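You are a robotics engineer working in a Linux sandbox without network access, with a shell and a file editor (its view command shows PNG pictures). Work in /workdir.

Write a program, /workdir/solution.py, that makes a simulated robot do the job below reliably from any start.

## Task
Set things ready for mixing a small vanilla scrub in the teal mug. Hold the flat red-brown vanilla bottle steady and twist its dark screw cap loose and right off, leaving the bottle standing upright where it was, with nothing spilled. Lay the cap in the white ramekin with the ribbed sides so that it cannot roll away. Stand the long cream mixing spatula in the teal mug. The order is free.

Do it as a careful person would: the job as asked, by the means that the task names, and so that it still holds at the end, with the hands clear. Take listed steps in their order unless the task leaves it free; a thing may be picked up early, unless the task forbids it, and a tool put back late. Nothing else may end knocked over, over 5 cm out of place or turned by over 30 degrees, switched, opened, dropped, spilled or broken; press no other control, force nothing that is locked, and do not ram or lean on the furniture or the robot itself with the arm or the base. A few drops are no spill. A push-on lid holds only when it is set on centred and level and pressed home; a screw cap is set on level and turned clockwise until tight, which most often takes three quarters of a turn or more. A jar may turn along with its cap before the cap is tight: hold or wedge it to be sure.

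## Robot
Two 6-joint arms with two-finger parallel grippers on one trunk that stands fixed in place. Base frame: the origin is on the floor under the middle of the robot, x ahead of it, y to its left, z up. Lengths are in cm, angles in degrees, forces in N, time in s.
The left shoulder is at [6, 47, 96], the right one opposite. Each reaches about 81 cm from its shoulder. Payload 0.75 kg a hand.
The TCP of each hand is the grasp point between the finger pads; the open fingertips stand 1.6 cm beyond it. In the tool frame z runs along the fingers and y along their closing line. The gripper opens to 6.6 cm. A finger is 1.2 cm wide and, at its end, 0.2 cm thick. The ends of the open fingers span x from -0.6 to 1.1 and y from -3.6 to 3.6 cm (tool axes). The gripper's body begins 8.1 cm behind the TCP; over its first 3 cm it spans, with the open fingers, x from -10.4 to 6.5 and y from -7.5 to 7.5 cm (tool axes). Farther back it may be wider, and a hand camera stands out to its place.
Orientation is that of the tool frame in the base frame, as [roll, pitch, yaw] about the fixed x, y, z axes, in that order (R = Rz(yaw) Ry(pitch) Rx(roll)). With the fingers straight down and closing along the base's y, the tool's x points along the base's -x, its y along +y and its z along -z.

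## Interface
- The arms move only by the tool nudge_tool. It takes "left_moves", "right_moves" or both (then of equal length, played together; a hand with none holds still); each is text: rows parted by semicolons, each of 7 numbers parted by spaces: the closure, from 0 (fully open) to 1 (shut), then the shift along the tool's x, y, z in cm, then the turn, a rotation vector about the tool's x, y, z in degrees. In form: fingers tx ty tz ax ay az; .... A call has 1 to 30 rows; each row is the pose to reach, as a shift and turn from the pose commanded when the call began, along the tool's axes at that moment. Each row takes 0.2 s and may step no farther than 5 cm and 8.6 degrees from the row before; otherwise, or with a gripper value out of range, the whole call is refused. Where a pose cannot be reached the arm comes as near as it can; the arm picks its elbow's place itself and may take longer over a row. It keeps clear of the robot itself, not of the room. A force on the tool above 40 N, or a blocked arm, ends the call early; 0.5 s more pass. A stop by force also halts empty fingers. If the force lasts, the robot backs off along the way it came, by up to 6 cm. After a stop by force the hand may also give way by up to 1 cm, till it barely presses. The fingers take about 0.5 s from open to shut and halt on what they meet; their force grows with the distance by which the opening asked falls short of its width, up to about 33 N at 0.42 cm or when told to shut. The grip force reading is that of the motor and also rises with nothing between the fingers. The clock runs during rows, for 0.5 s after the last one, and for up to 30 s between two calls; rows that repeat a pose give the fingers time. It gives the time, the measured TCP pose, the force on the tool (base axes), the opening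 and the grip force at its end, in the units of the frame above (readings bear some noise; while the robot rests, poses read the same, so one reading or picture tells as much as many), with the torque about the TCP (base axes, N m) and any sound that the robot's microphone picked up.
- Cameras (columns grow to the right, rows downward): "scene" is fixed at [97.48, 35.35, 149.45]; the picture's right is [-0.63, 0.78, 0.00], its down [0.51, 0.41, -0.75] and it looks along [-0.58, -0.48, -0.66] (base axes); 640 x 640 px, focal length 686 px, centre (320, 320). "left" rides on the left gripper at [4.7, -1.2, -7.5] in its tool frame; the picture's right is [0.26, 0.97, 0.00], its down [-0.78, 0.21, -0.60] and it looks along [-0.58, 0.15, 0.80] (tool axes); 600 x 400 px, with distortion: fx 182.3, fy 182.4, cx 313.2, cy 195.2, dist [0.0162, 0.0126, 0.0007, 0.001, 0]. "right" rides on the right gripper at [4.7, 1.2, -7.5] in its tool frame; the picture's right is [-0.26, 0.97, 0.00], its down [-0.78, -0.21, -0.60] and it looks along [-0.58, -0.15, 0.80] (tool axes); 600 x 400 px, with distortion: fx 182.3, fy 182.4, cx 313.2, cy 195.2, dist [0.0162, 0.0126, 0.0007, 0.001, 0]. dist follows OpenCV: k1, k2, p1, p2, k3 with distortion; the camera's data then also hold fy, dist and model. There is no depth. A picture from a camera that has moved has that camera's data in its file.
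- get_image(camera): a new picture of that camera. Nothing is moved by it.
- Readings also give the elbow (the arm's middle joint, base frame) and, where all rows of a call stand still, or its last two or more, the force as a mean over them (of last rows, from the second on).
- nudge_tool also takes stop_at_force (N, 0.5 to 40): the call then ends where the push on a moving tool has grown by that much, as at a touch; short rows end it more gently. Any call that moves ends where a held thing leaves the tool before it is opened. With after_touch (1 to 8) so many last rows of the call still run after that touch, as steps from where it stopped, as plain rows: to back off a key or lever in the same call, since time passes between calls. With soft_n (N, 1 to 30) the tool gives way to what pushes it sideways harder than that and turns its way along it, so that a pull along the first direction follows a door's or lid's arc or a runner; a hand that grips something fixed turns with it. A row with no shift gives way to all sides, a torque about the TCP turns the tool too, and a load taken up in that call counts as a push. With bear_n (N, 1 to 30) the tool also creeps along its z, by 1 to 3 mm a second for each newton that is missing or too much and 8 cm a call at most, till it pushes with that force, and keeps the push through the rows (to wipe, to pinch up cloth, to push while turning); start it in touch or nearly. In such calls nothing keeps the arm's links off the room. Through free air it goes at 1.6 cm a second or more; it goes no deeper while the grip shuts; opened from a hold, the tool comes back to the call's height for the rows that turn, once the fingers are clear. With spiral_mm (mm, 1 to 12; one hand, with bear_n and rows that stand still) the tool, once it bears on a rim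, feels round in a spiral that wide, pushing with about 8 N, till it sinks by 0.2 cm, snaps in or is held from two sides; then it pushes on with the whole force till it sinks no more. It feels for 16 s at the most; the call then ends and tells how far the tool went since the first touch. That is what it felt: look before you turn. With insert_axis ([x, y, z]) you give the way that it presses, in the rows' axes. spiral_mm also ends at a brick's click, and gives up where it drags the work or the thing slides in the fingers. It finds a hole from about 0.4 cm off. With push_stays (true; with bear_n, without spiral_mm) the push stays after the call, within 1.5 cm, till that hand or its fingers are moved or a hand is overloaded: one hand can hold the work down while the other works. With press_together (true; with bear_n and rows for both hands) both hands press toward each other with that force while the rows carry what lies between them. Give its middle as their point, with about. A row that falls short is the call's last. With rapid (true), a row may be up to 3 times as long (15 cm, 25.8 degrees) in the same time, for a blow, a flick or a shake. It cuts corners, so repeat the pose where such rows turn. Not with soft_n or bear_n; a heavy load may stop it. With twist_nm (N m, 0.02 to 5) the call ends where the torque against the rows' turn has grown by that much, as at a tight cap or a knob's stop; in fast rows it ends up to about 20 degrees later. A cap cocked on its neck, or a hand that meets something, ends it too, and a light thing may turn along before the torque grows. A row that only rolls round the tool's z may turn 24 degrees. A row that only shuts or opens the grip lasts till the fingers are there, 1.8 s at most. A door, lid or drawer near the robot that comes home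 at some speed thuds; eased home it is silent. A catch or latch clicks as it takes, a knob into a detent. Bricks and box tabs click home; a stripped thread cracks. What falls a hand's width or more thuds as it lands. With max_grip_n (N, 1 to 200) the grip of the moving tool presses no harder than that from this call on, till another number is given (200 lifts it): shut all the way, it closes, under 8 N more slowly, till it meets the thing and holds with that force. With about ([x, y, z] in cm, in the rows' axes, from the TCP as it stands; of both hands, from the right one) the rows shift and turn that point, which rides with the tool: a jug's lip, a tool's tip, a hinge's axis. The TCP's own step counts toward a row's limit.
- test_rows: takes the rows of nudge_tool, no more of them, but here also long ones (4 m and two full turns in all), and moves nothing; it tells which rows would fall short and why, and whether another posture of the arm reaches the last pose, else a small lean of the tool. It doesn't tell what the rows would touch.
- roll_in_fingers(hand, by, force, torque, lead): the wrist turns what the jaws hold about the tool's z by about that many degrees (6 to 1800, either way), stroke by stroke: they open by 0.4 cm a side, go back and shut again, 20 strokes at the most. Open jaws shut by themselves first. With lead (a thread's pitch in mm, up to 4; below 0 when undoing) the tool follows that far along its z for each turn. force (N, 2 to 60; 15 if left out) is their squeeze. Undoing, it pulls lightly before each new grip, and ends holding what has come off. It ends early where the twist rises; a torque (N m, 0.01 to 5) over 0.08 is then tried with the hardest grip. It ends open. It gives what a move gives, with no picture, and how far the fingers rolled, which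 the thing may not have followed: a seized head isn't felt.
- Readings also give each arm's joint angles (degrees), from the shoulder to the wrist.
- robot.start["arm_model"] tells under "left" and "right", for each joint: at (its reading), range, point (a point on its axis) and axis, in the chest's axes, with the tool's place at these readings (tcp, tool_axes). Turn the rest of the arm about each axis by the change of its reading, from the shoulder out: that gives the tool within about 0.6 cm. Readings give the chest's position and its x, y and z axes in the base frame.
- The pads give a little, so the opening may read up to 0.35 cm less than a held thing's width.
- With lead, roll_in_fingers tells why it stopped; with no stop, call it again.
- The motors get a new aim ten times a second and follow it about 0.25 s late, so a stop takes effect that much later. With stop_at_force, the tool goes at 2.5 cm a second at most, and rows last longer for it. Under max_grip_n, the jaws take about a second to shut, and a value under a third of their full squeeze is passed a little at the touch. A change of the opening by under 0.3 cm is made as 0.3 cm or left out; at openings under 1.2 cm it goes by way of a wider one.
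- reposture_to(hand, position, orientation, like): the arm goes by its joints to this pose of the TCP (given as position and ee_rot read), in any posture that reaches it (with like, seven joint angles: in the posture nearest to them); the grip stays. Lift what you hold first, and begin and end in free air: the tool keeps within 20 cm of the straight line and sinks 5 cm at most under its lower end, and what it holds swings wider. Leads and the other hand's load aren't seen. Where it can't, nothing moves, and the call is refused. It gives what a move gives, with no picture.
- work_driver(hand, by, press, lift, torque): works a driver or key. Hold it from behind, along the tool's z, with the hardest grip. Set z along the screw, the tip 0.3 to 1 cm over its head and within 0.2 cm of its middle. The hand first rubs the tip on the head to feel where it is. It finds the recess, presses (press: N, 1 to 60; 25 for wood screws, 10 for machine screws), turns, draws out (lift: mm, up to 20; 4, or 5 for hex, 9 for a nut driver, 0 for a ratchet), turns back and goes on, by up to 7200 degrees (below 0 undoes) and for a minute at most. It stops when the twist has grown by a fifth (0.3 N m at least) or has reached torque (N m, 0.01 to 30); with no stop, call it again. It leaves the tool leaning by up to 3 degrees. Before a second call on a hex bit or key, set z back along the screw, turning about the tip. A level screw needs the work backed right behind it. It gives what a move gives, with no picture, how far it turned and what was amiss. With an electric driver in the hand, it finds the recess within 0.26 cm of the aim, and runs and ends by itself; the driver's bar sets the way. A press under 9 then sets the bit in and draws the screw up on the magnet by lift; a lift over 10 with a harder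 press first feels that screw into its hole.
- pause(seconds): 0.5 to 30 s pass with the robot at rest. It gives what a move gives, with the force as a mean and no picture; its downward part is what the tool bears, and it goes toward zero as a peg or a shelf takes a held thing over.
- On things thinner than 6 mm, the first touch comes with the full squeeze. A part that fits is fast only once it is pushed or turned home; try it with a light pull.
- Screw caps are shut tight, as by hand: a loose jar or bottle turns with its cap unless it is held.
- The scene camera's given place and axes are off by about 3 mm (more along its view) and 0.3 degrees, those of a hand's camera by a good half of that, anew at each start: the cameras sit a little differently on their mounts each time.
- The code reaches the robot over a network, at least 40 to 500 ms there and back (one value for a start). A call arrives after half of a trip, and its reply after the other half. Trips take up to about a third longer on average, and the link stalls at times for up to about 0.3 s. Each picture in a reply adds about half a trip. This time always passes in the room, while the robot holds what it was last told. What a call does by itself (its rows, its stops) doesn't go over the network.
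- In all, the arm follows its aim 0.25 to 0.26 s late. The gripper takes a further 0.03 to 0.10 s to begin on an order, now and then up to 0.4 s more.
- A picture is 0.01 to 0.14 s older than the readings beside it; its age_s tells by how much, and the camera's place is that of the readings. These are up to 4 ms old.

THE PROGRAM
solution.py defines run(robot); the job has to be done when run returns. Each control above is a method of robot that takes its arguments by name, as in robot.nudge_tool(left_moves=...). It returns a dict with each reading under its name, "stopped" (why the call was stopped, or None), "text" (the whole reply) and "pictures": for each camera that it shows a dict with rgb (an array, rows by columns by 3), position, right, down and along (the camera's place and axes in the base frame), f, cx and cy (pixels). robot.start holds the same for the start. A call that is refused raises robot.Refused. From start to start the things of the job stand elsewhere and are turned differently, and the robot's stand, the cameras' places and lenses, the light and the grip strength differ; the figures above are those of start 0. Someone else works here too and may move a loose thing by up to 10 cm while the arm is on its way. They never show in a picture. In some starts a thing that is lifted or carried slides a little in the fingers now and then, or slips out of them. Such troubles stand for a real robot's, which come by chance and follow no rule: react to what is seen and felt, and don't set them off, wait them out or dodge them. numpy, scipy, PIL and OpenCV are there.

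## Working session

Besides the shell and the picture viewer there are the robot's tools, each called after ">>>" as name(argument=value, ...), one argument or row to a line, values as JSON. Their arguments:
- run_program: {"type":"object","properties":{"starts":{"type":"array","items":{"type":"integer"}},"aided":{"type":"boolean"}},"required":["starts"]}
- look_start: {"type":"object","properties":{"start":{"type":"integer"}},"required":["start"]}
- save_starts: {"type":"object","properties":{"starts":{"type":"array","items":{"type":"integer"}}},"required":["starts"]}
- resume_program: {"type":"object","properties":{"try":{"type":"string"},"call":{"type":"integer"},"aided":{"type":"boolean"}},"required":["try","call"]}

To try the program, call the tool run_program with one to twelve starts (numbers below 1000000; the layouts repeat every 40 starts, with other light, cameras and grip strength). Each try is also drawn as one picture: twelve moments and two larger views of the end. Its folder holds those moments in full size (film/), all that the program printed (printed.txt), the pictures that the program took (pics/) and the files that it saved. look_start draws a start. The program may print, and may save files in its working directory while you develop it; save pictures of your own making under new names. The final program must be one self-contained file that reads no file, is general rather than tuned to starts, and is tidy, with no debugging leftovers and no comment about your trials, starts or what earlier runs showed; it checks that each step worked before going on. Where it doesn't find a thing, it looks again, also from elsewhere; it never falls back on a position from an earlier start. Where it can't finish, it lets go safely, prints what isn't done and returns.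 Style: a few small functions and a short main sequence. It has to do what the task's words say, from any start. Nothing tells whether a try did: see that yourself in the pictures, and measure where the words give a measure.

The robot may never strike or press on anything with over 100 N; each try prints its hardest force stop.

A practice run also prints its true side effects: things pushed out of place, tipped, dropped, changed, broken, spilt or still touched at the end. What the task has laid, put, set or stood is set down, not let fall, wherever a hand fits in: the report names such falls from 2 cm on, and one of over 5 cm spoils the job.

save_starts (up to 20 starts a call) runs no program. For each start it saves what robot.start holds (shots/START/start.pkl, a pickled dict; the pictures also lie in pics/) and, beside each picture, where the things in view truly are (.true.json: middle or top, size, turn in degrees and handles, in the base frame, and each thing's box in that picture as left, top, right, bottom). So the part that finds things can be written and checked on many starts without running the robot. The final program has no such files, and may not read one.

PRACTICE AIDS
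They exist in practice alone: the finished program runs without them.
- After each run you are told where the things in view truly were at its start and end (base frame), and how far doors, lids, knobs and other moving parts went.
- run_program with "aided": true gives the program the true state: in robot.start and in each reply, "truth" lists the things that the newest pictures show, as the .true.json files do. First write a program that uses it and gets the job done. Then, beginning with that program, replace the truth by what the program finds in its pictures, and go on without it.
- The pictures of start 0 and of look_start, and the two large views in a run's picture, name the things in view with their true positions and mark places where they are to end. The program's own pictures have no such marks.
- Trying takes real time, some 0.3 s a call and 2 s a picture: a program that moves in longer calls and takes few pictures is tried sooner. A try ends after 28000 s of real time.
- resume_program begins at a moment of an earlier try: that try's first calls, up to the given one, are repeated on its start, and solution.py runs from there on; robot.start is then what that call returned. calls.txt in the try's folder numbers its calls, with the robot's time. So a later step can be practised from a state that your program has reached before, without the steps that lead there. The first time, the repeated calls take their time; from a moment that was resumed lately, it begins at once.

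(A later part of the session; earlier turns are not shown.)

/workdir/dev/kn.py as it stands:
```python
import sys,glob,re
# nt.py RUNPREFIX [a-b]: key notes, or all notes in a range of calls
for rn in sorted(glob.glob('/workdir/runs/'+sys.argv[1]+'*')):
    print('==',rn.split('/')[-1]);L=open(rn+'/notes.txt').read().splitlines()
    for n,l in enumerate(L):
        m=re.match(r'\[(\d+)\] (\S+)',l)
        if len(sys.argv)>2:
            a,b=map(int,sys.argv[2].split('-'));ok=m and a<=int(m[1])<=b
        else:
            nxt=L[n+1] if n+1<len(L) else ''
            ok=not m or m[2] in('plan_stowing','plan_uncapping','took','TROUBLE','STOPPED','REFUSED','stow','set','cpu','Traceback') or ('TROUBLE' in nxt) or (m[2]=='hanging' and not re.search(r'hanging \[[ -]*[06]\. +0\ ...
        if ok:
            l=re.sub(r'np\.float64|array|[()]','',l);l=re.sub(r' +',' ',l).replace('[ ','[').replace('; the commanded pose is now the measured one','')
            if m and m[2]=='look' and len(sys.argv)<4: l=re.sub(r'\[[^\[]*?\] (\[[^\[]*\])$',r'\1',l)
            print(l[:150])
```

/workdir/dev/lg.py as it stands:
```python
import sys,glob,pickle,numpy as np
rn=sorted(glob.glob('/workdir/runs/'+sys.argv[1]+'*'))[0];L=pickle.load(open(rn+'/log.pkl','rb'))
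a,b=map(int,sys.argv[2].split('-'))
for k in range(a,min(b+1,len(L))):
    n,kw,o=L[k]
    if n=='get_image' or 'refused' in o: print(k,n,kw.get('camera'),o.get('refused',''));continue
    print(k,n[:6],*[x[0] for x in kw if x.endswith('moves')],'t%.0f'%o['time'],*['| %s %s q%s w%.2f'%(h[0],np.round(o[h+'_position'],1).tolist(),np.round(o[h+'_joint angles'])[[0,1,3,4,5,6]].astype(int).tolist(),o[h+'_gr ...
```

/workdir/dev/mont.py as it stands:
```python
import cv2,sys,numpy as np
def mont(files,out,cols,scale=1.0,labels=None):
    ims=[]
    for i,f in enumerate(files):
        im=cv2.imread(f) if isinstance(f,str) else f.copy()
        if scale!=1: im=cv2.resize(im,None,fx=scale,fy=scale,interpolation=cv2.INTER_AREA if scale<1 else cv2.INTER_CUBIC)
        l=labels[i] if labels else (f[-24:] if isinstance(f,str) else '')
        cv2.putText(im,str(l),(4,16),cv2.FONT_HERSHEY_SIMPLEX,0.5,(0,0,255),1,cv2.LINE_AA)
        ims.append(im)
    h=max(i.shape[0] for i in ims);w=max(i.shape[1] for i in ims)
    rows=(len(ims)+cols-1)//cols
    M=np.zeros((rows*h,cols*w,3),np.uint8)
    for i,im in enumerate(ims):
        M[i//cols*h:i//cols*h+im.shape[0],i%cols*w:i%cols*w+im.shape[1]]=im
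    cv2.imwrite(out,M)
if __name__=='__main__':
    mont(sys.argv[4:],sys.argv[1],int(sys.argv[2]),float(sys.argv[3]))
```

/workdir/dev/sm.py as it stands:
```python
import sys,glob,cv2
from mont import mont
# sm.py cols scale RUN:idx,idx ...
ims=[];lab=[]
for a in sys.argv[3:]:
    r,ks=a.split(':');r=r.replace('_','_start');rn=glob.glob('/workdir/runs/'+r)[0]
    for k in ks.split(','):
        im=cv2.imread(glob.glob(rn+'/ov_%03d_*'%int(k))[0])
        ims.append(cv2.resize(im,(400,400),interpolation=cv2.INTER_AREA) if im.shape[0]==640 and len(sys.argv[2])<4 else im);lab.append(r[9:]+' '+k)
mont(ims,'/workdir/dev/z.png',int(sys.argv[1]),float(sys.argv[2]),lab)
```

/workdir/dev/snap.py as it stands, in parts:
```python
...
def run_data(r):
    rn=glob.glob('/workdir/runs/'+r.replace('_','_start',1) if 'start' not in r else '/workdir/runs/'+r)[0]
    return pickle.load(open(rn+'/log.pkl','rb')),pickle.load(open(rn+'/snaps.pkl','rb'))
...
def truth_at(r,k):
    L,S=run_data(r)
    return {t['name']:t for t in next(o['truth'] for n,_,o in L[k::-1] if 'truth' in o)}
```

View /workdir/runs/022_start43/film.png

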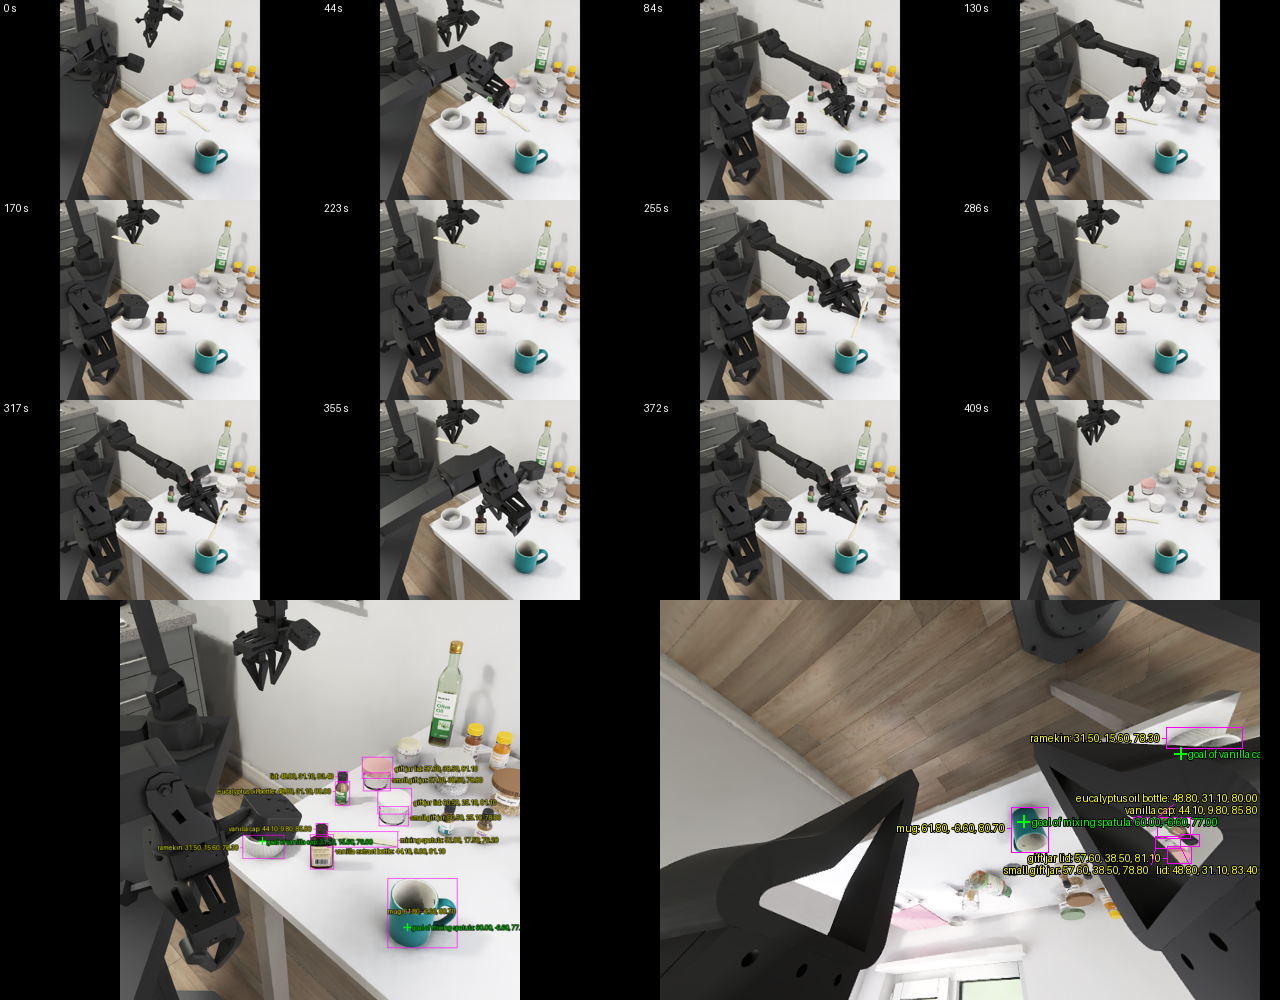

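```bash
cd /workdir/dev; python kn.py 022_start43 112-122 x; python sm.py 3 1.00 022_43:84,121,165,203,242,120
```

```text
== 022_start43
[112] look left [0.17 0.61 -0.27 -0.95 2.31 -3.48 1.38 -0.5 -0.02 0.4 0.54 -0.03] [60.56 -6.85 76. ]
[112] missing? left mug 0 0.00
[113] look right [-0.13 0.19 0.24 -0.98 -1.49 0.22 -0.1 0.13 -0.06 -0.03 -0.01 0.12] [60.56 -6.78 76. ]
[113] missing? right mug 61 0.79
[115] check mug 0.90 1.22 [0.02 -0.03 0. ]
[115] check capped 1.00 1.07 [0. -0.02 0. ]
[115] check ramekin 0.00 0.00 [0. 0. 0.]
[116] look left [0.17 0.61 -0.27 -0.95 2.31 -3.48 1.38 -0.5 -0.02 0.4 0.54 -0.03] [60.56 -6.78 76. ]
[116] missing? left mug 0 0.00
[117] look right [-0.13 0.2 0.23 -0.99 -1.48 0.22 -0.11 0.12 -0.03 -0.01 -0.02 0.12] [60.57 -6.76 76. ]
[117] missing? right mug 62 0.77
[120] check mug 0.80 1.22 [0.01 -0.04 0. ]
[120] check capped 1.00 1.07 [0. -0.02 0. ]
[120] check ramekin 0.00 0.00 [0. 0. 0.]
[121] look left [0.18 0.6 -0.26 -0.96 2.3 -3.47 1.38 -0.5 -0.03 0.4 0.55 -0.02] [60.57 -6.76 76. ]
[121] missing? left mug 33 0.08
[121] TROUBLE the mug is no longer where it was
```

View /workdir/dev/z.png

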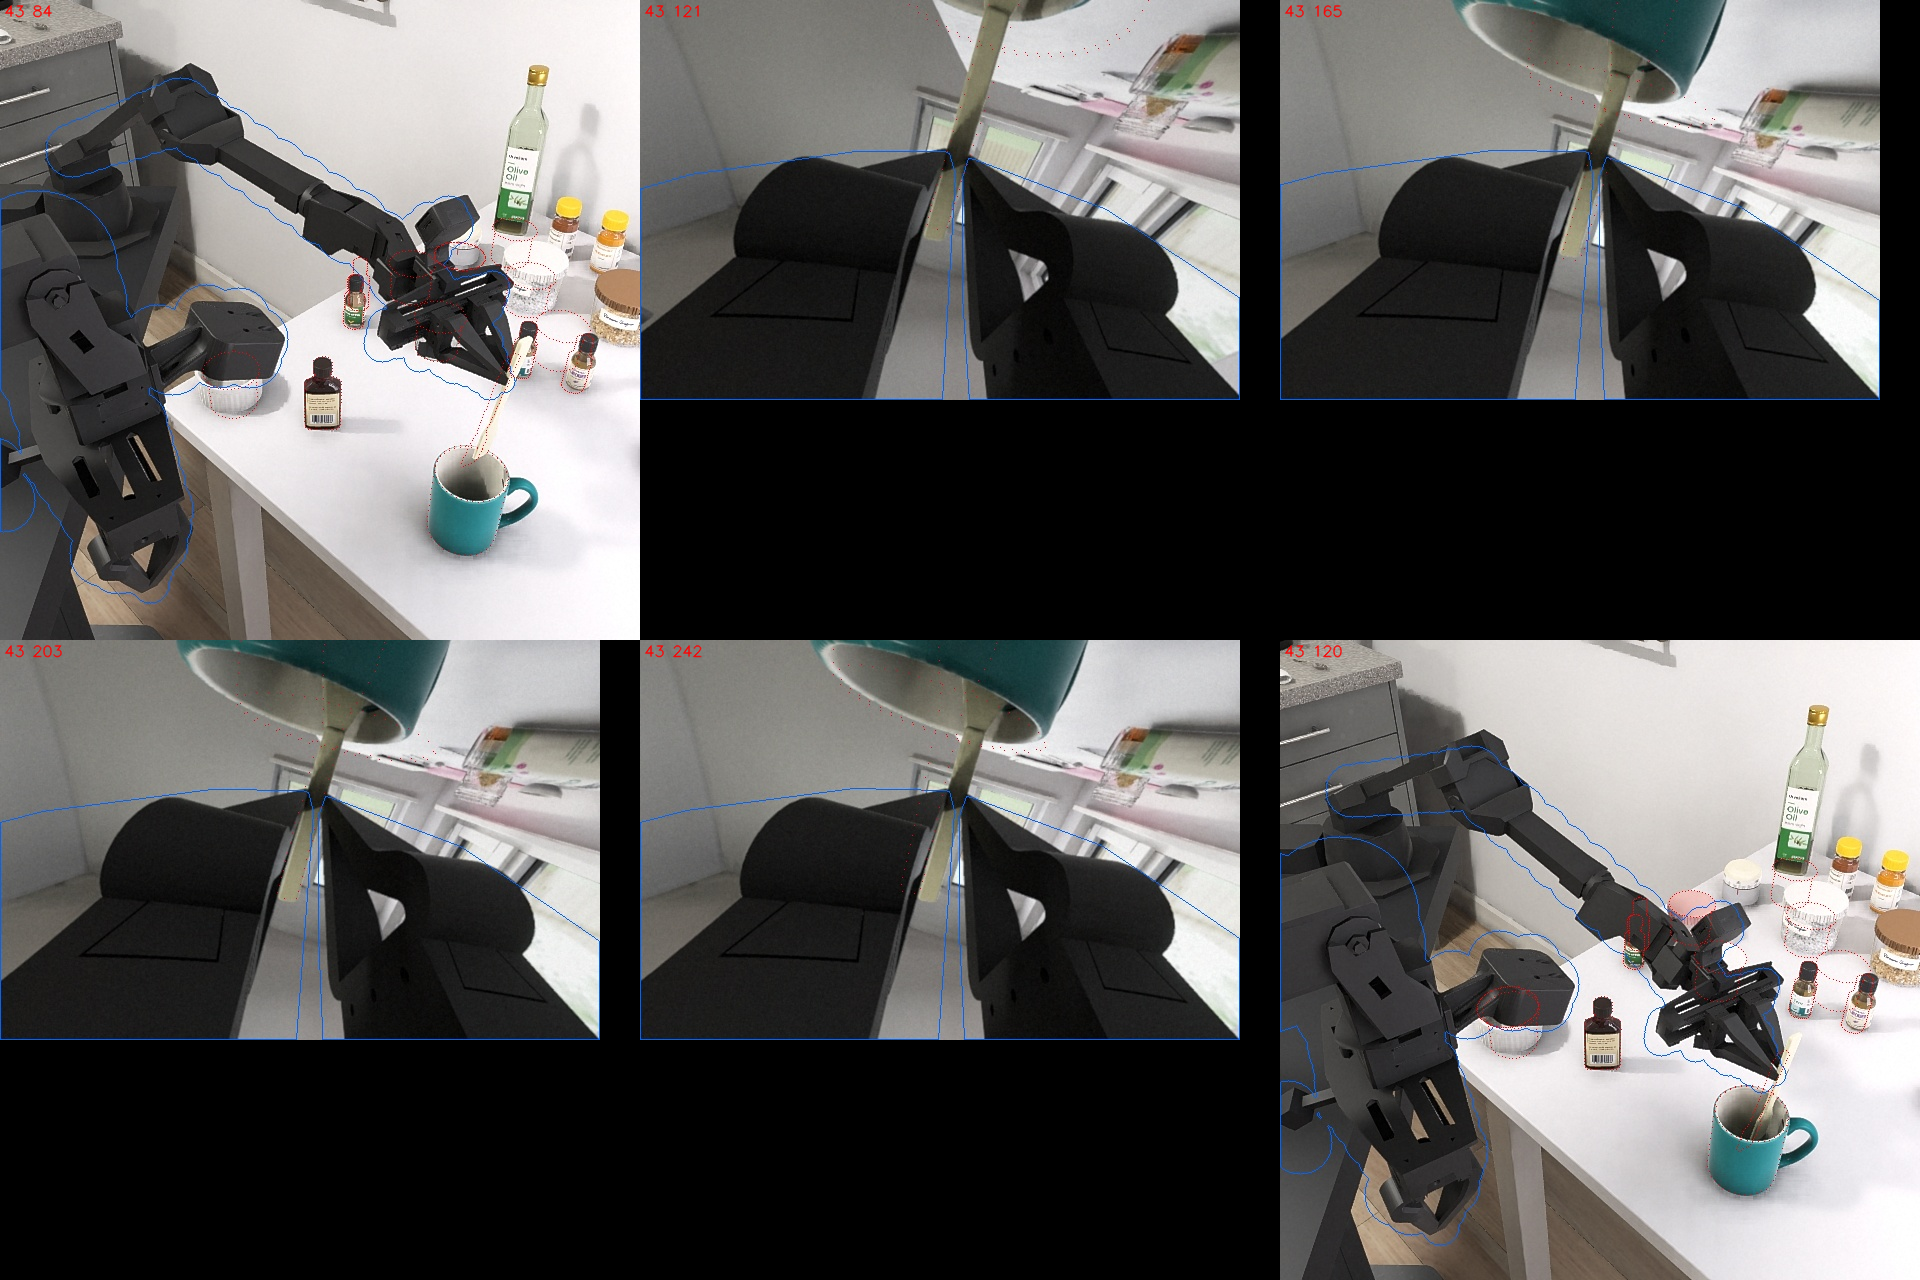

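```bash
cd /workdir/dev; python kn.py 022_start68; python kn.py 022_start79; python kn.py 022_start69; python kn.py 022_start72
```

```text
== 022_start68
[29] plan_stowing 80.8 spatula 'left', -5.0, 40.0, -50.0, 5.0, None
[41] took spatula 1.19 [-2.56 3.97 -0.01 -0.38 -0.28 25.56] ext [51.8, -2.3, 81.1] -153.0 cap [51.8, -2.3, 85.8] -153.0 pat [58.0, 12.4, 76.3] 18.0
[66] stow [-0.1 0.18 -0.13 0.25 0.02 -0.04] ext [51.8, -2.3, 81.1] -153.0 cap [51.8, -2.3, 85.8] -153.0 pat [47.9, -13.6, 84.7] -16.0
[74] plan_uncapping 167.2 'left', 4.6, 80.0, [0., 0., 0.], True
[87] took capped 4.57 [0.23 0.1 0.19 -0.55 -0.5 0.17] ext [51.9, -2.3, 81.2] -153.0 cap [51.9, -2.2, 85.9] -153.0 pat [48.0, -14.0, 83.9] -19.0
[125] STOPPED nudge_tool stopped in row 5 right hand: the force on the tool passed its limit at 40 N the readings are from after the stop
[152] stow [0.02 0.11 0.11 0.23 -0.29 0.36] ext [51.5, -2.9, 81.1] -153.0 cap [38.0, 1.6, 78.6] 174.0 pat [48.0, -14.0, 83.9] -19.0
[157] cap_in scene 0.0
[157] TROUBLE the cap is not seen in the ramekin
[192] cap_in scene 0.58981967
[192] TROUBLE cannot find the cap
[219] cap_in scene 0.614789
[219] TROUBLE cannot find the cap
[246] cap_in scene 0.6152134
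[246] TROUBLE cannot find the cap
[273] cap_in scene 0.6081983
[273] TROUBLE cannot find the cap
[275] cpu 51
== 022_start79
[29] plan_stowing inf spatula None
[40] took capped 2.45 [0.07 -0.02 -0.02 -0.16 -0.03 0.11] ext [51.4, 11.3, 81.1] -77.0 cap [51.4, 11.3, 85.8] -77.0 pat [63.3, 18.6, 76.2] 43.0
[46] set [0.21 0.01 -0.13 -0.07 -0.34 0.03] 2.45 ext [47.3, 4.6, 81.1] -77.0 cap [47.3, 4.6, 85.8] -77.0 pat [63.3, 18.6, 76.2] 43.0
[51] plan_stowing 111.3 spatula 'left', -2.0, 55.0, -18.0, 0.0, None
[67] took spatula 1.02 [0.23 -0.46 -0. -0.3 -0.73 -0.75] ext [47.3, 4.6, 81.1] -77.0 cap [47.3, 4.6, 85.8] -77.0 pat [64.0, 18.1, 76.3] 25.0
[89] stow [-0.01 0.02 -0.01 -0.25 0.22 0.33] ext [47.3, 4.6, 81.1] -77.0 cap [47.3, 4.6, 85.8] -77.0 pat [51.3, -10.2, 85.2] -22.0
[97] plan_uncapping 44.3 'right', 4.6, 68.0, [0., 0., 0.], True
[109] took capped 4.56 [0. 0. -0.08 0.09 0.09 -0.02] ext [47.4, 4.5, 81.1] -77.0 cap [47.4, 4.5, 85.8] -77.0 pat [51.2, -10.3, 83.8] -12.0
[174] stow [0.15 0.04 0.02 -0.12 -0.42 0.24] ext [47.5, 4.8, 81.1] -77.0 cap [34.5, 13.5, 79.1] 37.0 pat [51.2, -10.3, 83.8] -12.0
[201] took bottle 2.48 [0.07 -0. -0.02 0.16 -0.27 -0.13] ext [47.6, 4.8, 81.1] -77.0 cap [33.8, 13.5, 77.5] 34.0 pat [51.2, -10.3, 83.8] -12.0
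[206] set [0.03 0.05 0.02 -0.01 -0.12 -0.25] 2.48 ext [51.5, 11.7, 81.1] -76.0 cap [33.8, 13.5, 77.5] 34.0 pat [51.2, -10.3, 83.8] -12.0
[211] cpu 45
== 022_start69
[29] plan_stowing 220.5 spatula 'left', -2.0, 30.0, 18.0, 0.0, [-4., -7., -30.]
[42] STOPPED nudge_tool stopped in row 3 left hand: the force on the tool passed its limit at 40 N the readings are from after the stop
[42] TROUBLE the left arm was stopped: stopped in row 3 left hand: the force on the tool passed its limit at 40 N the readings are from after the stop
[74] plan_stowing 233.1 spatula 'left', -2.0, 30.0, 35.0, 0.0, [-4., -7., -30.]
[86] STOPPED nudge_tool stopped in row 3 left hand: the force on the tool passed its limit at 40 N the readings are from after the stop
[86] TROUBLE the left arm was stopped: stopped in row 3 left hand: the force on the tool passed its limit at 40 N the readings are from after the stop
[118] plan_stowing 237.8 spatula 'left', -2.0, 30.0, 18.0, 4.0, [-4., -7., -30.]
[132] took spatula 1.04 [-2.73 -2.02 0.09 -0.75 -1.23 7.27] ext [48.4, -6.4, 81.1] 131.0 cap [48.4, -6.4, 85.8] 131.0 pat [58.0, 2.2, 76.3] -47.0
[136] put_in inf [56. -3. 76.28]
[136] Traceback most recent call last:
 File "solution.py", line 1628, in run
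 try: _run_P
 ~~~~^^^^
 File "solution.py", line 1584, in run
 put_inbench, "spatula"
 ~~~~~~^^^^^^^^^^^^^^^^^^
 File "solution.py", line 1411, in put_in
 lay_asidebench, arm, site
 ~~~~~~~~~^^^^^^^^^^^^^^^^^^
 File "solution.py", line 1349, in lay_aside
 bench.travelarm, arm.posturessite @ arm.grasp.pose.moved3 * UP, path[-1][0]
 ~~~~^^^^
TypeError: 'NoneType' object is not subscriptable

[136] cpu 51
== 022_start72
[29] plan_stowing 156.6 spatula 'left', -5.0, 30.0, -50.0, 5.0, [-15., -20., -90.]
[44] took spatula 1.18 [-2.57 4.12 -0.16 0.37 -0.54 24.9 ] ext [48.9, -2.9, 81.1] 23.0 cap [48.9, -2.9, 85.8] 23.0 pat [57.7, 12.7, 76.3] 18.0
[45] STOPPED nudge_tool stopped in row 6 left hand: the held thing left the tool
[45] TROUBLE the left arm was stopped: stopped in row 6 left hand: the held thing left the tool
[77] plan_stowing 99.4 spatula 'left', -2.0, 20.0, None, [6., -9., -118.]
[89] took spatula 1.25 [0.08 -0.05 -0.02 0.25 -0.46 -0.59] ext [48.9, -2.9, 81.1] 23.0 cap [48.9, -2.9, 85.8] 23.0 pat [57.2, 12.9, 76.3] 18.0
[93] hanging [90. 3.] 0.61 [65. -953. -77.] [-263. 605. -35.]
[93] put_in inf None
[93] TROUBLE no way to bring the spatula to the mug
[114] hanging [48. 0.] 1.48 [612. -1575. 0.] [1048. -242. -4.]
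[114] put_in inf None
[114] TROUBLE no way to bring the spatula to the mug
[132] hanging [24. -1.5] 0.34 [1001. -223. 0.] [1122. 192. 0.]
[132] put_in inf None
[132] TROUBLE no way to bring the spatula to the mug
[150] put_in inf None
[150] TROUBLE no way to bring the spatula to the mug
[152] cpu 64
```

View /workdir/runs/022_start79/film.png

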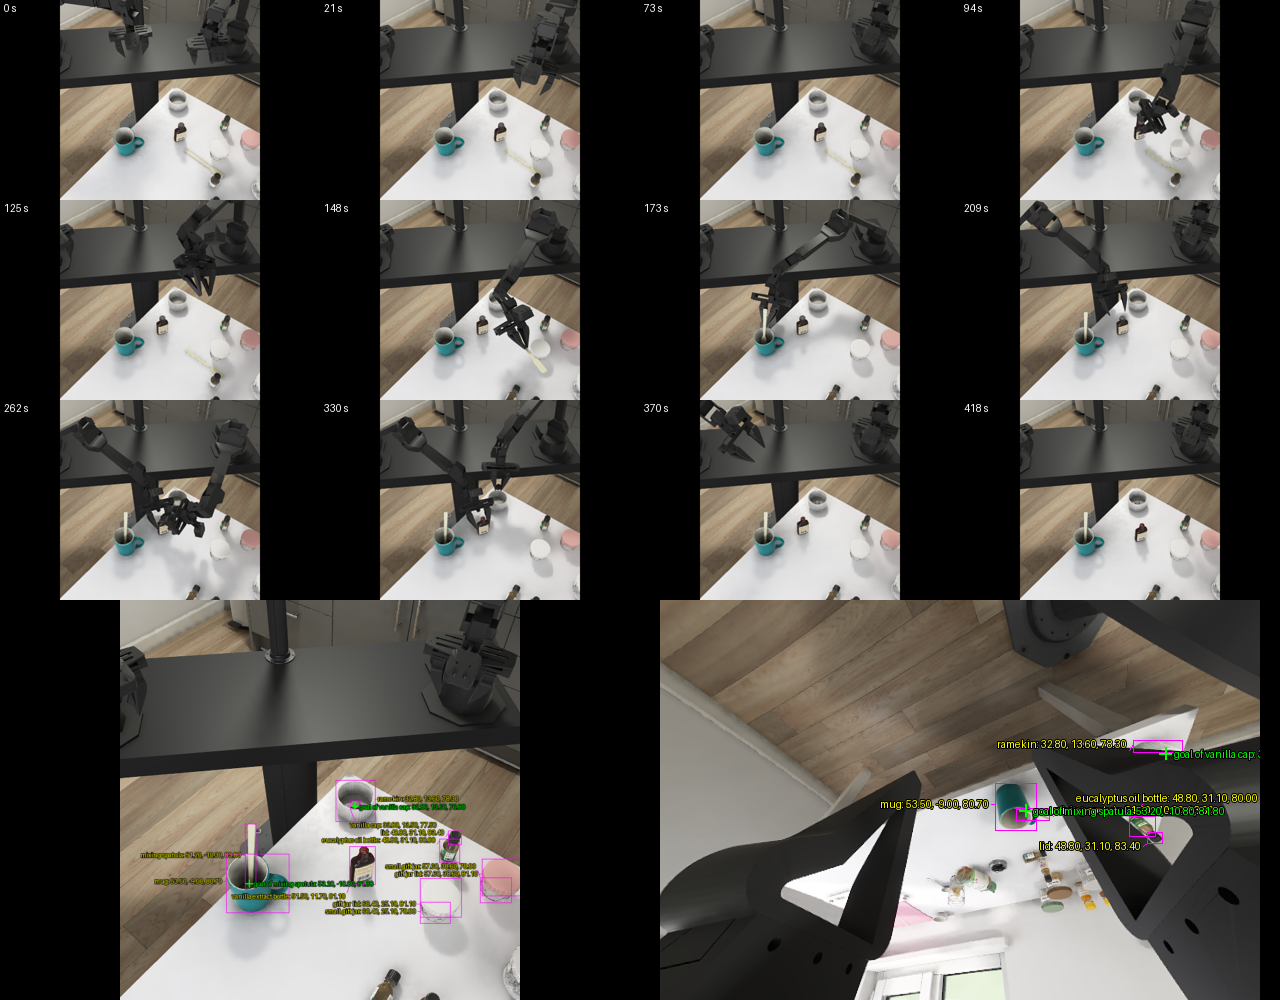

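```bash
cd /workdir/dev; cat snap.py; python kn.py 022_start79 51-72 x | cut -c1-140; ls ../runs/022_start79/ov_0[5-7]*; ls ../runs/022_start72/ov_0[89]*;  ls ../runs/022_start68/ov_1[5-9]*
```

```text
from lib import *
import lib,functools
@functools.lru_cache(2)
def run_data(r):
    rn=glob.glob('/workdir/runs/'+r.replace('_','_start',1) if 'start' not in r else '/workdir/runs/'+r)[0]
    return pickle.load(open(rn+'/log.pkl','rb')),pickle.load(open(rn+'/snaps.pkl','rb'))
def runs(*pre): return [p.split('/')[-1] for x in pre for p in sorted(glob.glob('/workdir/runs/'+x+'*'))]
def bench_at(r,k):
    L,S=run_data(r);k0=max(j for j in S if j<=k);s=S[k0];b=Bench(R0(L[0][2]));T=lambda t:t and Thing(t[0],Pose(t[1],t[2]))
    b.things={n:T(t) for n,t in s['things'].items()};b.stowed={n:b.things[n] for n in s['stowed'] if n in b.things};b.clutter=[T(t) for t in s['clutter']]
    b.handle,b.depth,b.shapes,b.tried=T(s['handle']),s['depth'],dict(s['shapes']),set(s['tried'])
    for h,a in b.arms.items():
        d=s['arms'][h];a.error,a.doubt,a.q,a.opening,a.closure,a.command=(d[n] for n in('error','doubt','q','opening','closure','command'))
        a.load=b.things.get(d['load']);a.grasp=d['grasp'] and Grasp(Pose(*d['grasp'][:2]),*d['grasp'][2:],0)
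    class R:
        j=k0
        def get_image(s,camera):
            while not(L[s.j][0]=='get_image' and L[s.j][1]['camera']==camera): s.j+=1
            return L[s.j][2]
    b.robot=R();return b,s
def truth_at(r,k):
    L,S=run_data(r)
    return {t['name']:t for t in next(o['truth'] for n,_,o in L[k::-1] if 'truth' in o)}
== 022_start79
[51] swing left [-0.1 -1.1 0.1 0.2 0.4 -0.2]
[51] plan_stowing 111.3 spatula 'left', -2.0, 55.0, -18.0, 0.0, None
[55] swing left [-0.03 -0.04 -0.05 0.35 -0.15 -0.2 ]
[56] check mug 1.00 1.04 [-0.04 0.06 0. ]
[56] check capped 0.76 1.08 [-0.05 -0.1 0. ]
[56] check ramekin 0.24 1.01 [-0.13 -0.05 0. ]
[56] check spatula 0.81 1.09 [-0.04 -0.09 0. ]
[57] look left [-1.49 0.13 -1.1 3.28 4.43 -0.69 0.41 0.2 -0.12 -0.14 0.11 -0.04] [63.24 19.27 76. ]
[57] missing? left spatula 65 0.94
[59] look left [-1.47 0.15 -1.14 3.28 4.46 -0.61 0.39 0.22 -0.13 -0.31 0.14 -0.06] [63.27 19.27 76. ]
[59] missing? left spatula 64 0.91
[63] unsettled left [-0.05 -0.12 0.06 -0.1 -0.08 -0.21] [-0.13 2.25 -0.19 0.02 -0.31 0.06]
[64] look left [-1.49 0.18 -1.14 3.36 4.51 -0.54 0.47 0.26 -0.24 -0.18 -0.14 -0.09] [63.17 19.22 76. ]
[64] missing? left spatula 63 0.75
[65] touch 0.6 -0.016771286984706535 [-16.7, 11.9, 11.7]
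[66] at [0.12 -0.34 0. -0.41 -0.45 -0.17]
[67] took spatula 1.02 [0.23 -0.46 -0. -0.3 -0.73 -0.75] ext [47.3, 4.6, 81.1] -77.0 cap [47.3, 4.6, 85.8] -77.0 pat [64.0, 18.1, 76.3] 25.0
[71] hanging [0. 0.] 0.00 [1360. 4825. -17.] [1360. 4825. -17.]
[71] put_in 29.0 None
../runs/022_start79/ov_056_scene.jpg
../runs/022_start79/ov_057_left.jpg
../runs/022_start79/ov_059_left.jpg
../runs/022_start79/ov_064_left.jpg
../runs/022_start79/ov_069_scene.jpg
../runs/022_start79/ov_070_left.jpg
../runs/022_start79/ov_071_right.jpg
../runs/022_start79/ov_075_scene.jpg
../runs/022_start79/ov_076_left.jpg
../runs/022_start79/ov_077_right.jpg
../runs/022_start79/ov_078_scene.jpg
../runs/022_start79/ov_079_left.jpg
../runs/022_start72/ov_081_scene.jpg
../runs/022_start72/ov_082_left.jpg
../runs/022_start72/ov_084_left.jpg
../runs/022_start72/ov_087_left.jpg
../runs/022_start72/ov_091_scene.jpg
../runs/022_start72/ov_092_left.jpg
../runs/022_start72/ov_093_right.jpg
../runs/022_start72/ov_099_scene.jpg
../runs/022_start68/ov_150_scene.jpg
../runs/022_start68/ov_151_right.jpg
../runs/022_start68/ov_156_right.jpg
../runs/022_start68/ov_157_scene.jpg
../runs/022_start68/ov_168_scene.jpg
../runs/022_start68/ov_171_left.jpg
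../runs/022_start68/ov_174_left.jpg
../runs/022_start68/ov_177_left.jpg
../runs/022_start68/ov_178_scene.jpg
../runs/022_start68/ov_183_right.jpg
../runs/022_start68/ov_186_right.jpg
../runs/022_start68/ov_189_right.jpg
../runs/022_start68/ov_190_scene.jpg
../runs/022_start68/ov_195_scene.jpg
../runs/022_start68/ov_198_left.jpg
```

```bash
cd /workdir/dev; python sm.py 3 1.00 022_79:56,69,64 022_72:91,92,93 022_68:157,156,168
```

```text
(no output)
```

View /workdir/dev/z.png

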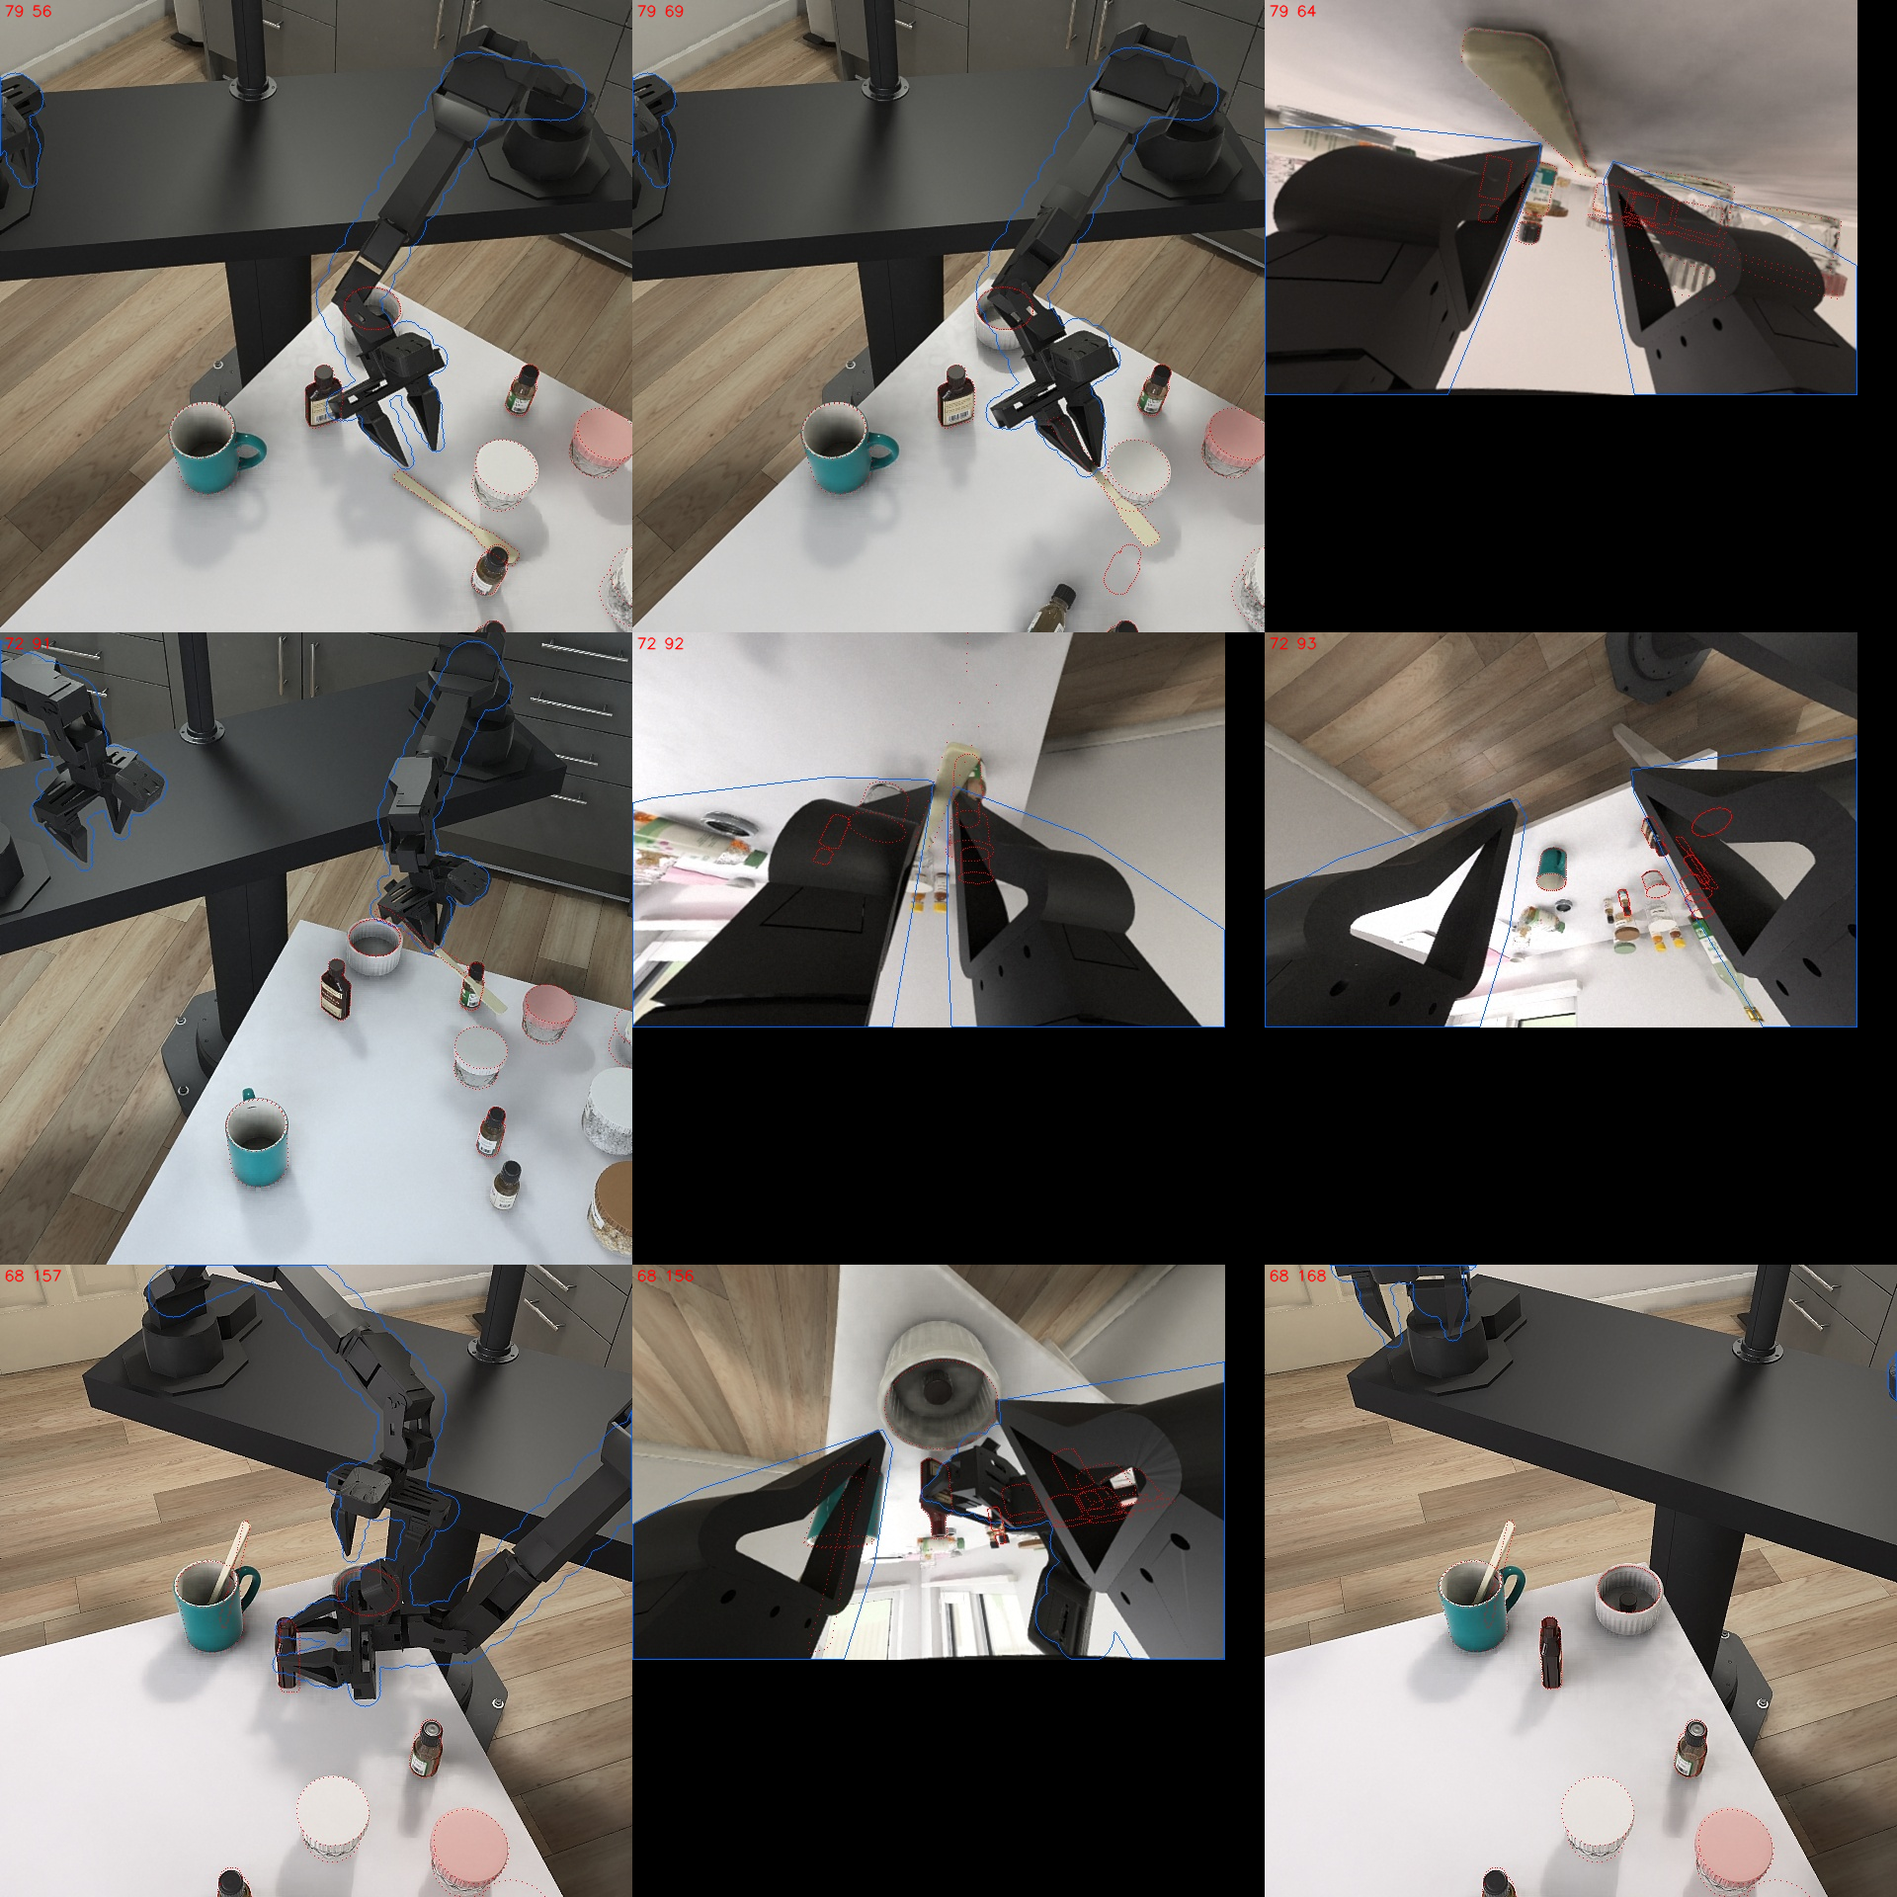

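```bash
cd /workdir/dev; cat > q1.py <<'E'
from snap import *
import sys
r=sys.argv[1];L,S=run_data(r)
for k in map(int,sys.argv[2].split(',')):
    T=truth_at(r,k);t=T.get('mixing spatula');o=next(o for n,_,o in L[k::-1] if 'left_position' in o)
    print(k,t and {a:b for a,b in t.items() if a not in('name','box')},o['left_position'],o['left_ee_rot'],o['left_grip_width'],o['left_contact_force'])
E
python q1.py 022_72 43,44,45,46,88,89,90,91,93,99,114; python kn.py 022_start72 36-46 x | cut -c1-140; python kn.py 022_start72 80-93 x | cut -c1-140; python kn.py 022_start69 29-43 x | cut -c1-140; python lg.py 022_start69 36-43 left
```

```text
43 {'centre': [58.0, 11.8, 76.2], 'size': [17.5, 2.1, 0.5], 'yaw': 33.0, 'tilt': 0, 'foot_top_z': [76.0, 76.5]} [53.01, 11.6, 77.19] [176.9, -27.7, 25.6] 4.85 [15.3, -14.7, -3.3]
44 {'centre': [57.7, 12.7, 76.3], 'size': [17.5, 2.1, 0.5], 'yaw': 18.0, 'tilt': 0, 'foot_top_z': [76.0, 76.5]} [52.85, 12.04, 77.15] [177.7, -27.3, 26.0] 1.18 [9.5, -9.4, 0.6]
45 {'centre': [57.0, 12.9, 76.2], 'size': [17.5, 2.1, 0.5], 'yaw': 20.0, 'tilt': 0, 'foot_top_z': [76.0, 76.5]} [52.58, 12.13, 83.06] [178.9, -26.6, 25.2] 0.0 [-5.7, 4.0, -0.5]
46 {'centre': [57.0, 12.9, 76.2], 'size': [17.5, 2.1, 0.5], 'yaw': 20.0, 'tilt': 0, 'foot_top_z': [76.0, 76.5]} [52.58, 12.12, 83.07] [178.8, -26.6, 25.2] 0.0 [-4.1, 3.9, -0.8]
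88 {'centre': [57.0, 12.9, 76.2], 'size': [17.5, 2.1, 0.5], 'yaw': 20.0, 'tilt': 0, 'foot_top_z': [76.0, 76.5]} [51.46, 11.88, 77.6] [-177.9, 16.9, -155.7] 3.74 [3.3, -7.3, 18.2]
89 {'centre': [57.2, 12.9, 76.3], 'size': [17.5, 2.1, 0.5], 'yaw': 18.0, 'tilt': 0, 'foot_top_z': [76.0, 76.5]} [51.73, 11.9, 77.62] [-177.6, 17.4, -156.0] 1.25 [-7.0, 2.3, 11.7]
90 {'centre': [56.7, 13.2, 85.9], 'size': [17.5, 2.1, 0.5], 'yaw': 19.0, 'tilt': 11, 'foot_top_z': [84.0, 87.8]} [51.64, 11.97, 88.37] [-178.7, 16.6, -156.8] 1.2 [-0.1, 0.2, -8.8]
91 {'centre': [56.7, 13.2, 85.9], 'size': [17.5, 2.1, 0.5], 'yaw': 19.0, 'tilt': 11, 'foot_top_z': [84.0, 87.9]} [51.64, 11.97, 88.37] [-178.7, 16.6, -156.8] 1.2 [-0.1, 0.2, -8.8]
93 {'centre': [56.7, 13.2, 85.9], 'size': [17.5, 2.1, 0.5], 'yaw': 19.0, 'tilt': 11, 'foot_top_z': [84.0, 87.9]} [51.64, 11.97, 88.37] [-178.7, 16.6, -156.8] 1.2 [-0.1, 0.2, -8.8]
99 {'centre': [36.7, 28.1, 102.5], 'size': [17.5, 2.1, 0.5], 'yaw': -33.0, 'tilt': 31, 'foot_top_z': [97.7, 107.2]} [32.86, 30.19, 106.77] [179.9, 0.1, 148.1] 1.2 [13.6, -9.2, 3.1]
114 {'centre': [36.6, 28.2, 102.5], 'size': [17.5, 2.1, 0.5], 'yaw': -33.0, 'tilt': 31, 'foot_top_z': [97.8, 107.3]} [32.73, 30.34, 106.81] [-180.0, 0.1, 148.2] 1.2 [5.7, -5.1, 0.0]
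== 022_start72
[36] look left [1.44 0.21 -0.27 -3.27 -0.09 -1.86 -0.01 -0.74 0.01 0.6 -0.22 -0.08] [58.93 9.11 76. ]
[36] missing? left spatula 50 0.95
[40] unsettled left [0.1 -0.06 0.34 0.05 -0.36 -0.11] [-0.2 2.93 0.35 0.51 0.28 -0.2 ]
[41] look left [1.43 0.22 -0.27 -3.26 -0.07 -1.86 -0.02 -0.73 0.03 0.6 -0.25 -0.06] [58.98 9.06 76. ]
[41] missing? left spatula 42 0.99
[42] touch 0.6 -0.12560590371590763 [-18.8, 15.8, 8.6]
[43] at [-2.45 3.66 -0.15 -0.21 -0.96 24.06]
[44] took spatula 1.18 [-2.57 4.12 -0.16 0.37 -0.54 24.9 ] ext [48.9, -2.9, 81.1] 23.0 cap [48.9, -2.9, 85.8] 23.0 pat [57.7, 12.7, 76.3] 18
[45] STOPPED nudge_tool stopped in row 6 left hand: the held thing left the tool
[45] TROUBLE the left arm was stopped: stopped in row 6 left hand: the held thing left the tool
== 022_start72
[80] swing left [-0.07 -0.39 0.49 0.06 -0.14 0.07]
[81] check mug 1.00 1.19 [-0.04 0.06 0. ]
[81] check capped 1.00 1.03 [0.01 0.02 0. ]
[81] check ramekin 0.31 1.10 [-0.07 -0.01 0. ]
[81] check spatula 0.67 0.76 [-0.57 -0.27 0. ]
[82] look left [1.2 0.16 -0.38 -3.16 -0.05 -2.12 -0.33 -1.16 -0.1 0.82 -0.31 0.21] [49.54 9.48 76. ]
[82] missing? left spatula 24 0.68
[84] look left [1.19 0.17 -0.37 -3.15 -0.06 -2.15 -0.35 -1.15 -0.08 0.78 -0.22 0.22] [49.56 9.57 76. ]
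[84] missing? left spatula 30 0.64
[87] look left [1.18 0.17 -0.4 -3.11 -0.05 -2.16 -0.29 -1.16 -0.13 0.85 -0.23 0.35] [49.56 9.58 76. ]
[87] missing? left spatula 36 0.68
[88] touch 0.6 -0.0346034462648106 [3.3, -7.3, 18.2]
[88] at [-0.17 -0.03 -0.03 0.41 0.1 -0.19]
[89] took spatula 1.25 [0.08 -0.05 -0.02 0.25 -0.46 -0.59] ext [48.9, -2.9, 81.1] 23.0 cap [48.9, -2.9, 85.8] 23.0 pat [57.2, 12.9, 76.3] 18
[93] hanging [90. 3.] 0.61 [65. -953. -77.] [-263. 605. -35.]
[93] put_in inf None
[93] TROUBLE no way to bring the spatula to the mug
== 022_start69
[29] swing right [0.1 -0.6 -0.2 -0.2 0.8 0. ]
[29] plan_stowing 220.5 spatula 'left', -2.0, 30.0, 18.0, 0.0, [-4., -7., -30.]
[33] swing left [0.16 -0.11 0.25 -0.3 -0.25 -0.02]
[34] check mug 1.00 1.08 [-0.08 0.06 0. ]
[34] check capped 1.00 1.02 [0.13 0.01 0. ]
[34] check ramekin 0.93 0.91 [-0.07 -0.08 0. ]
[34] check spatula 1.00 1.09 [0.02 -0.05 0. ]
[35] look left [-0.44 0.05 0.14 2.14 -0.73 2.6 -0.17 0.01 0.18 0.46 -0.04 0.4 ] [59.96 3.55 76. ]
[35] missing? left spatula 60 0.90
[37] look left [-0.44 0.09 0.13 2.13 -0.73 2.6 -0.22 0.03 0.2 0.57 0.03 0.41] [59.9 3.65 76. ]
[37] missing? left spatula 62 0.84
[40] look left [-0.45 0.1 0.11 2.13 -0.75 2.59 -0.25 0.07 0.24 0.66 -0.05 0.47] [59.91 3.69 76. ]
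[40] missing? left spatula 59 0.75
[41] touch 0.6 0.08741025697094074 [-25.3, 18.8, 9.3]
[42] STOPPED nudge_tool stopped in row 3 left hand: the force on the tool passed its limit at 40 N the readings are from after the stop
[42] TROUBLE the left arm was stopped: stopped in row 3 left hand: the force on the tool passed its limit at 40 N the readings are from afte
36 nudge_ l t71 | l [58.0, 6.6, 80.4] q[36, 56, 53, 12, 43, -29] w4.10 
37 get_image left 
38 nudge_ l t73 | l [59.0, 5.6, 77.9] q[36, 62, 45, 11, 45, -28] w4.10 
39 nudge_ l t74 | l [59.0, 5.4, 78.0] q[36, 62, 45, 12, 44, -28] w4.10 
40 get_image left 
41 nudge_ l t76 | l [59.2, 5.2, 77.7] q[36, 63, 45, 12, 44, -28] w4.08 
42 nudge_ l t78 | l [59.4, 5.1, 77.6] q[36, 64, 43, 12, 44, -28] w4.10 stopped in row 3 (left hand): the force on the tool passed its limit at 40 N (the readings are from after the stop); the commanded pose is now the measured one
43 nudge_ r t79 | l [59.4, 5.1, 77.6] q[36, 64, 43, 12, 44, -28] w4.10 
```

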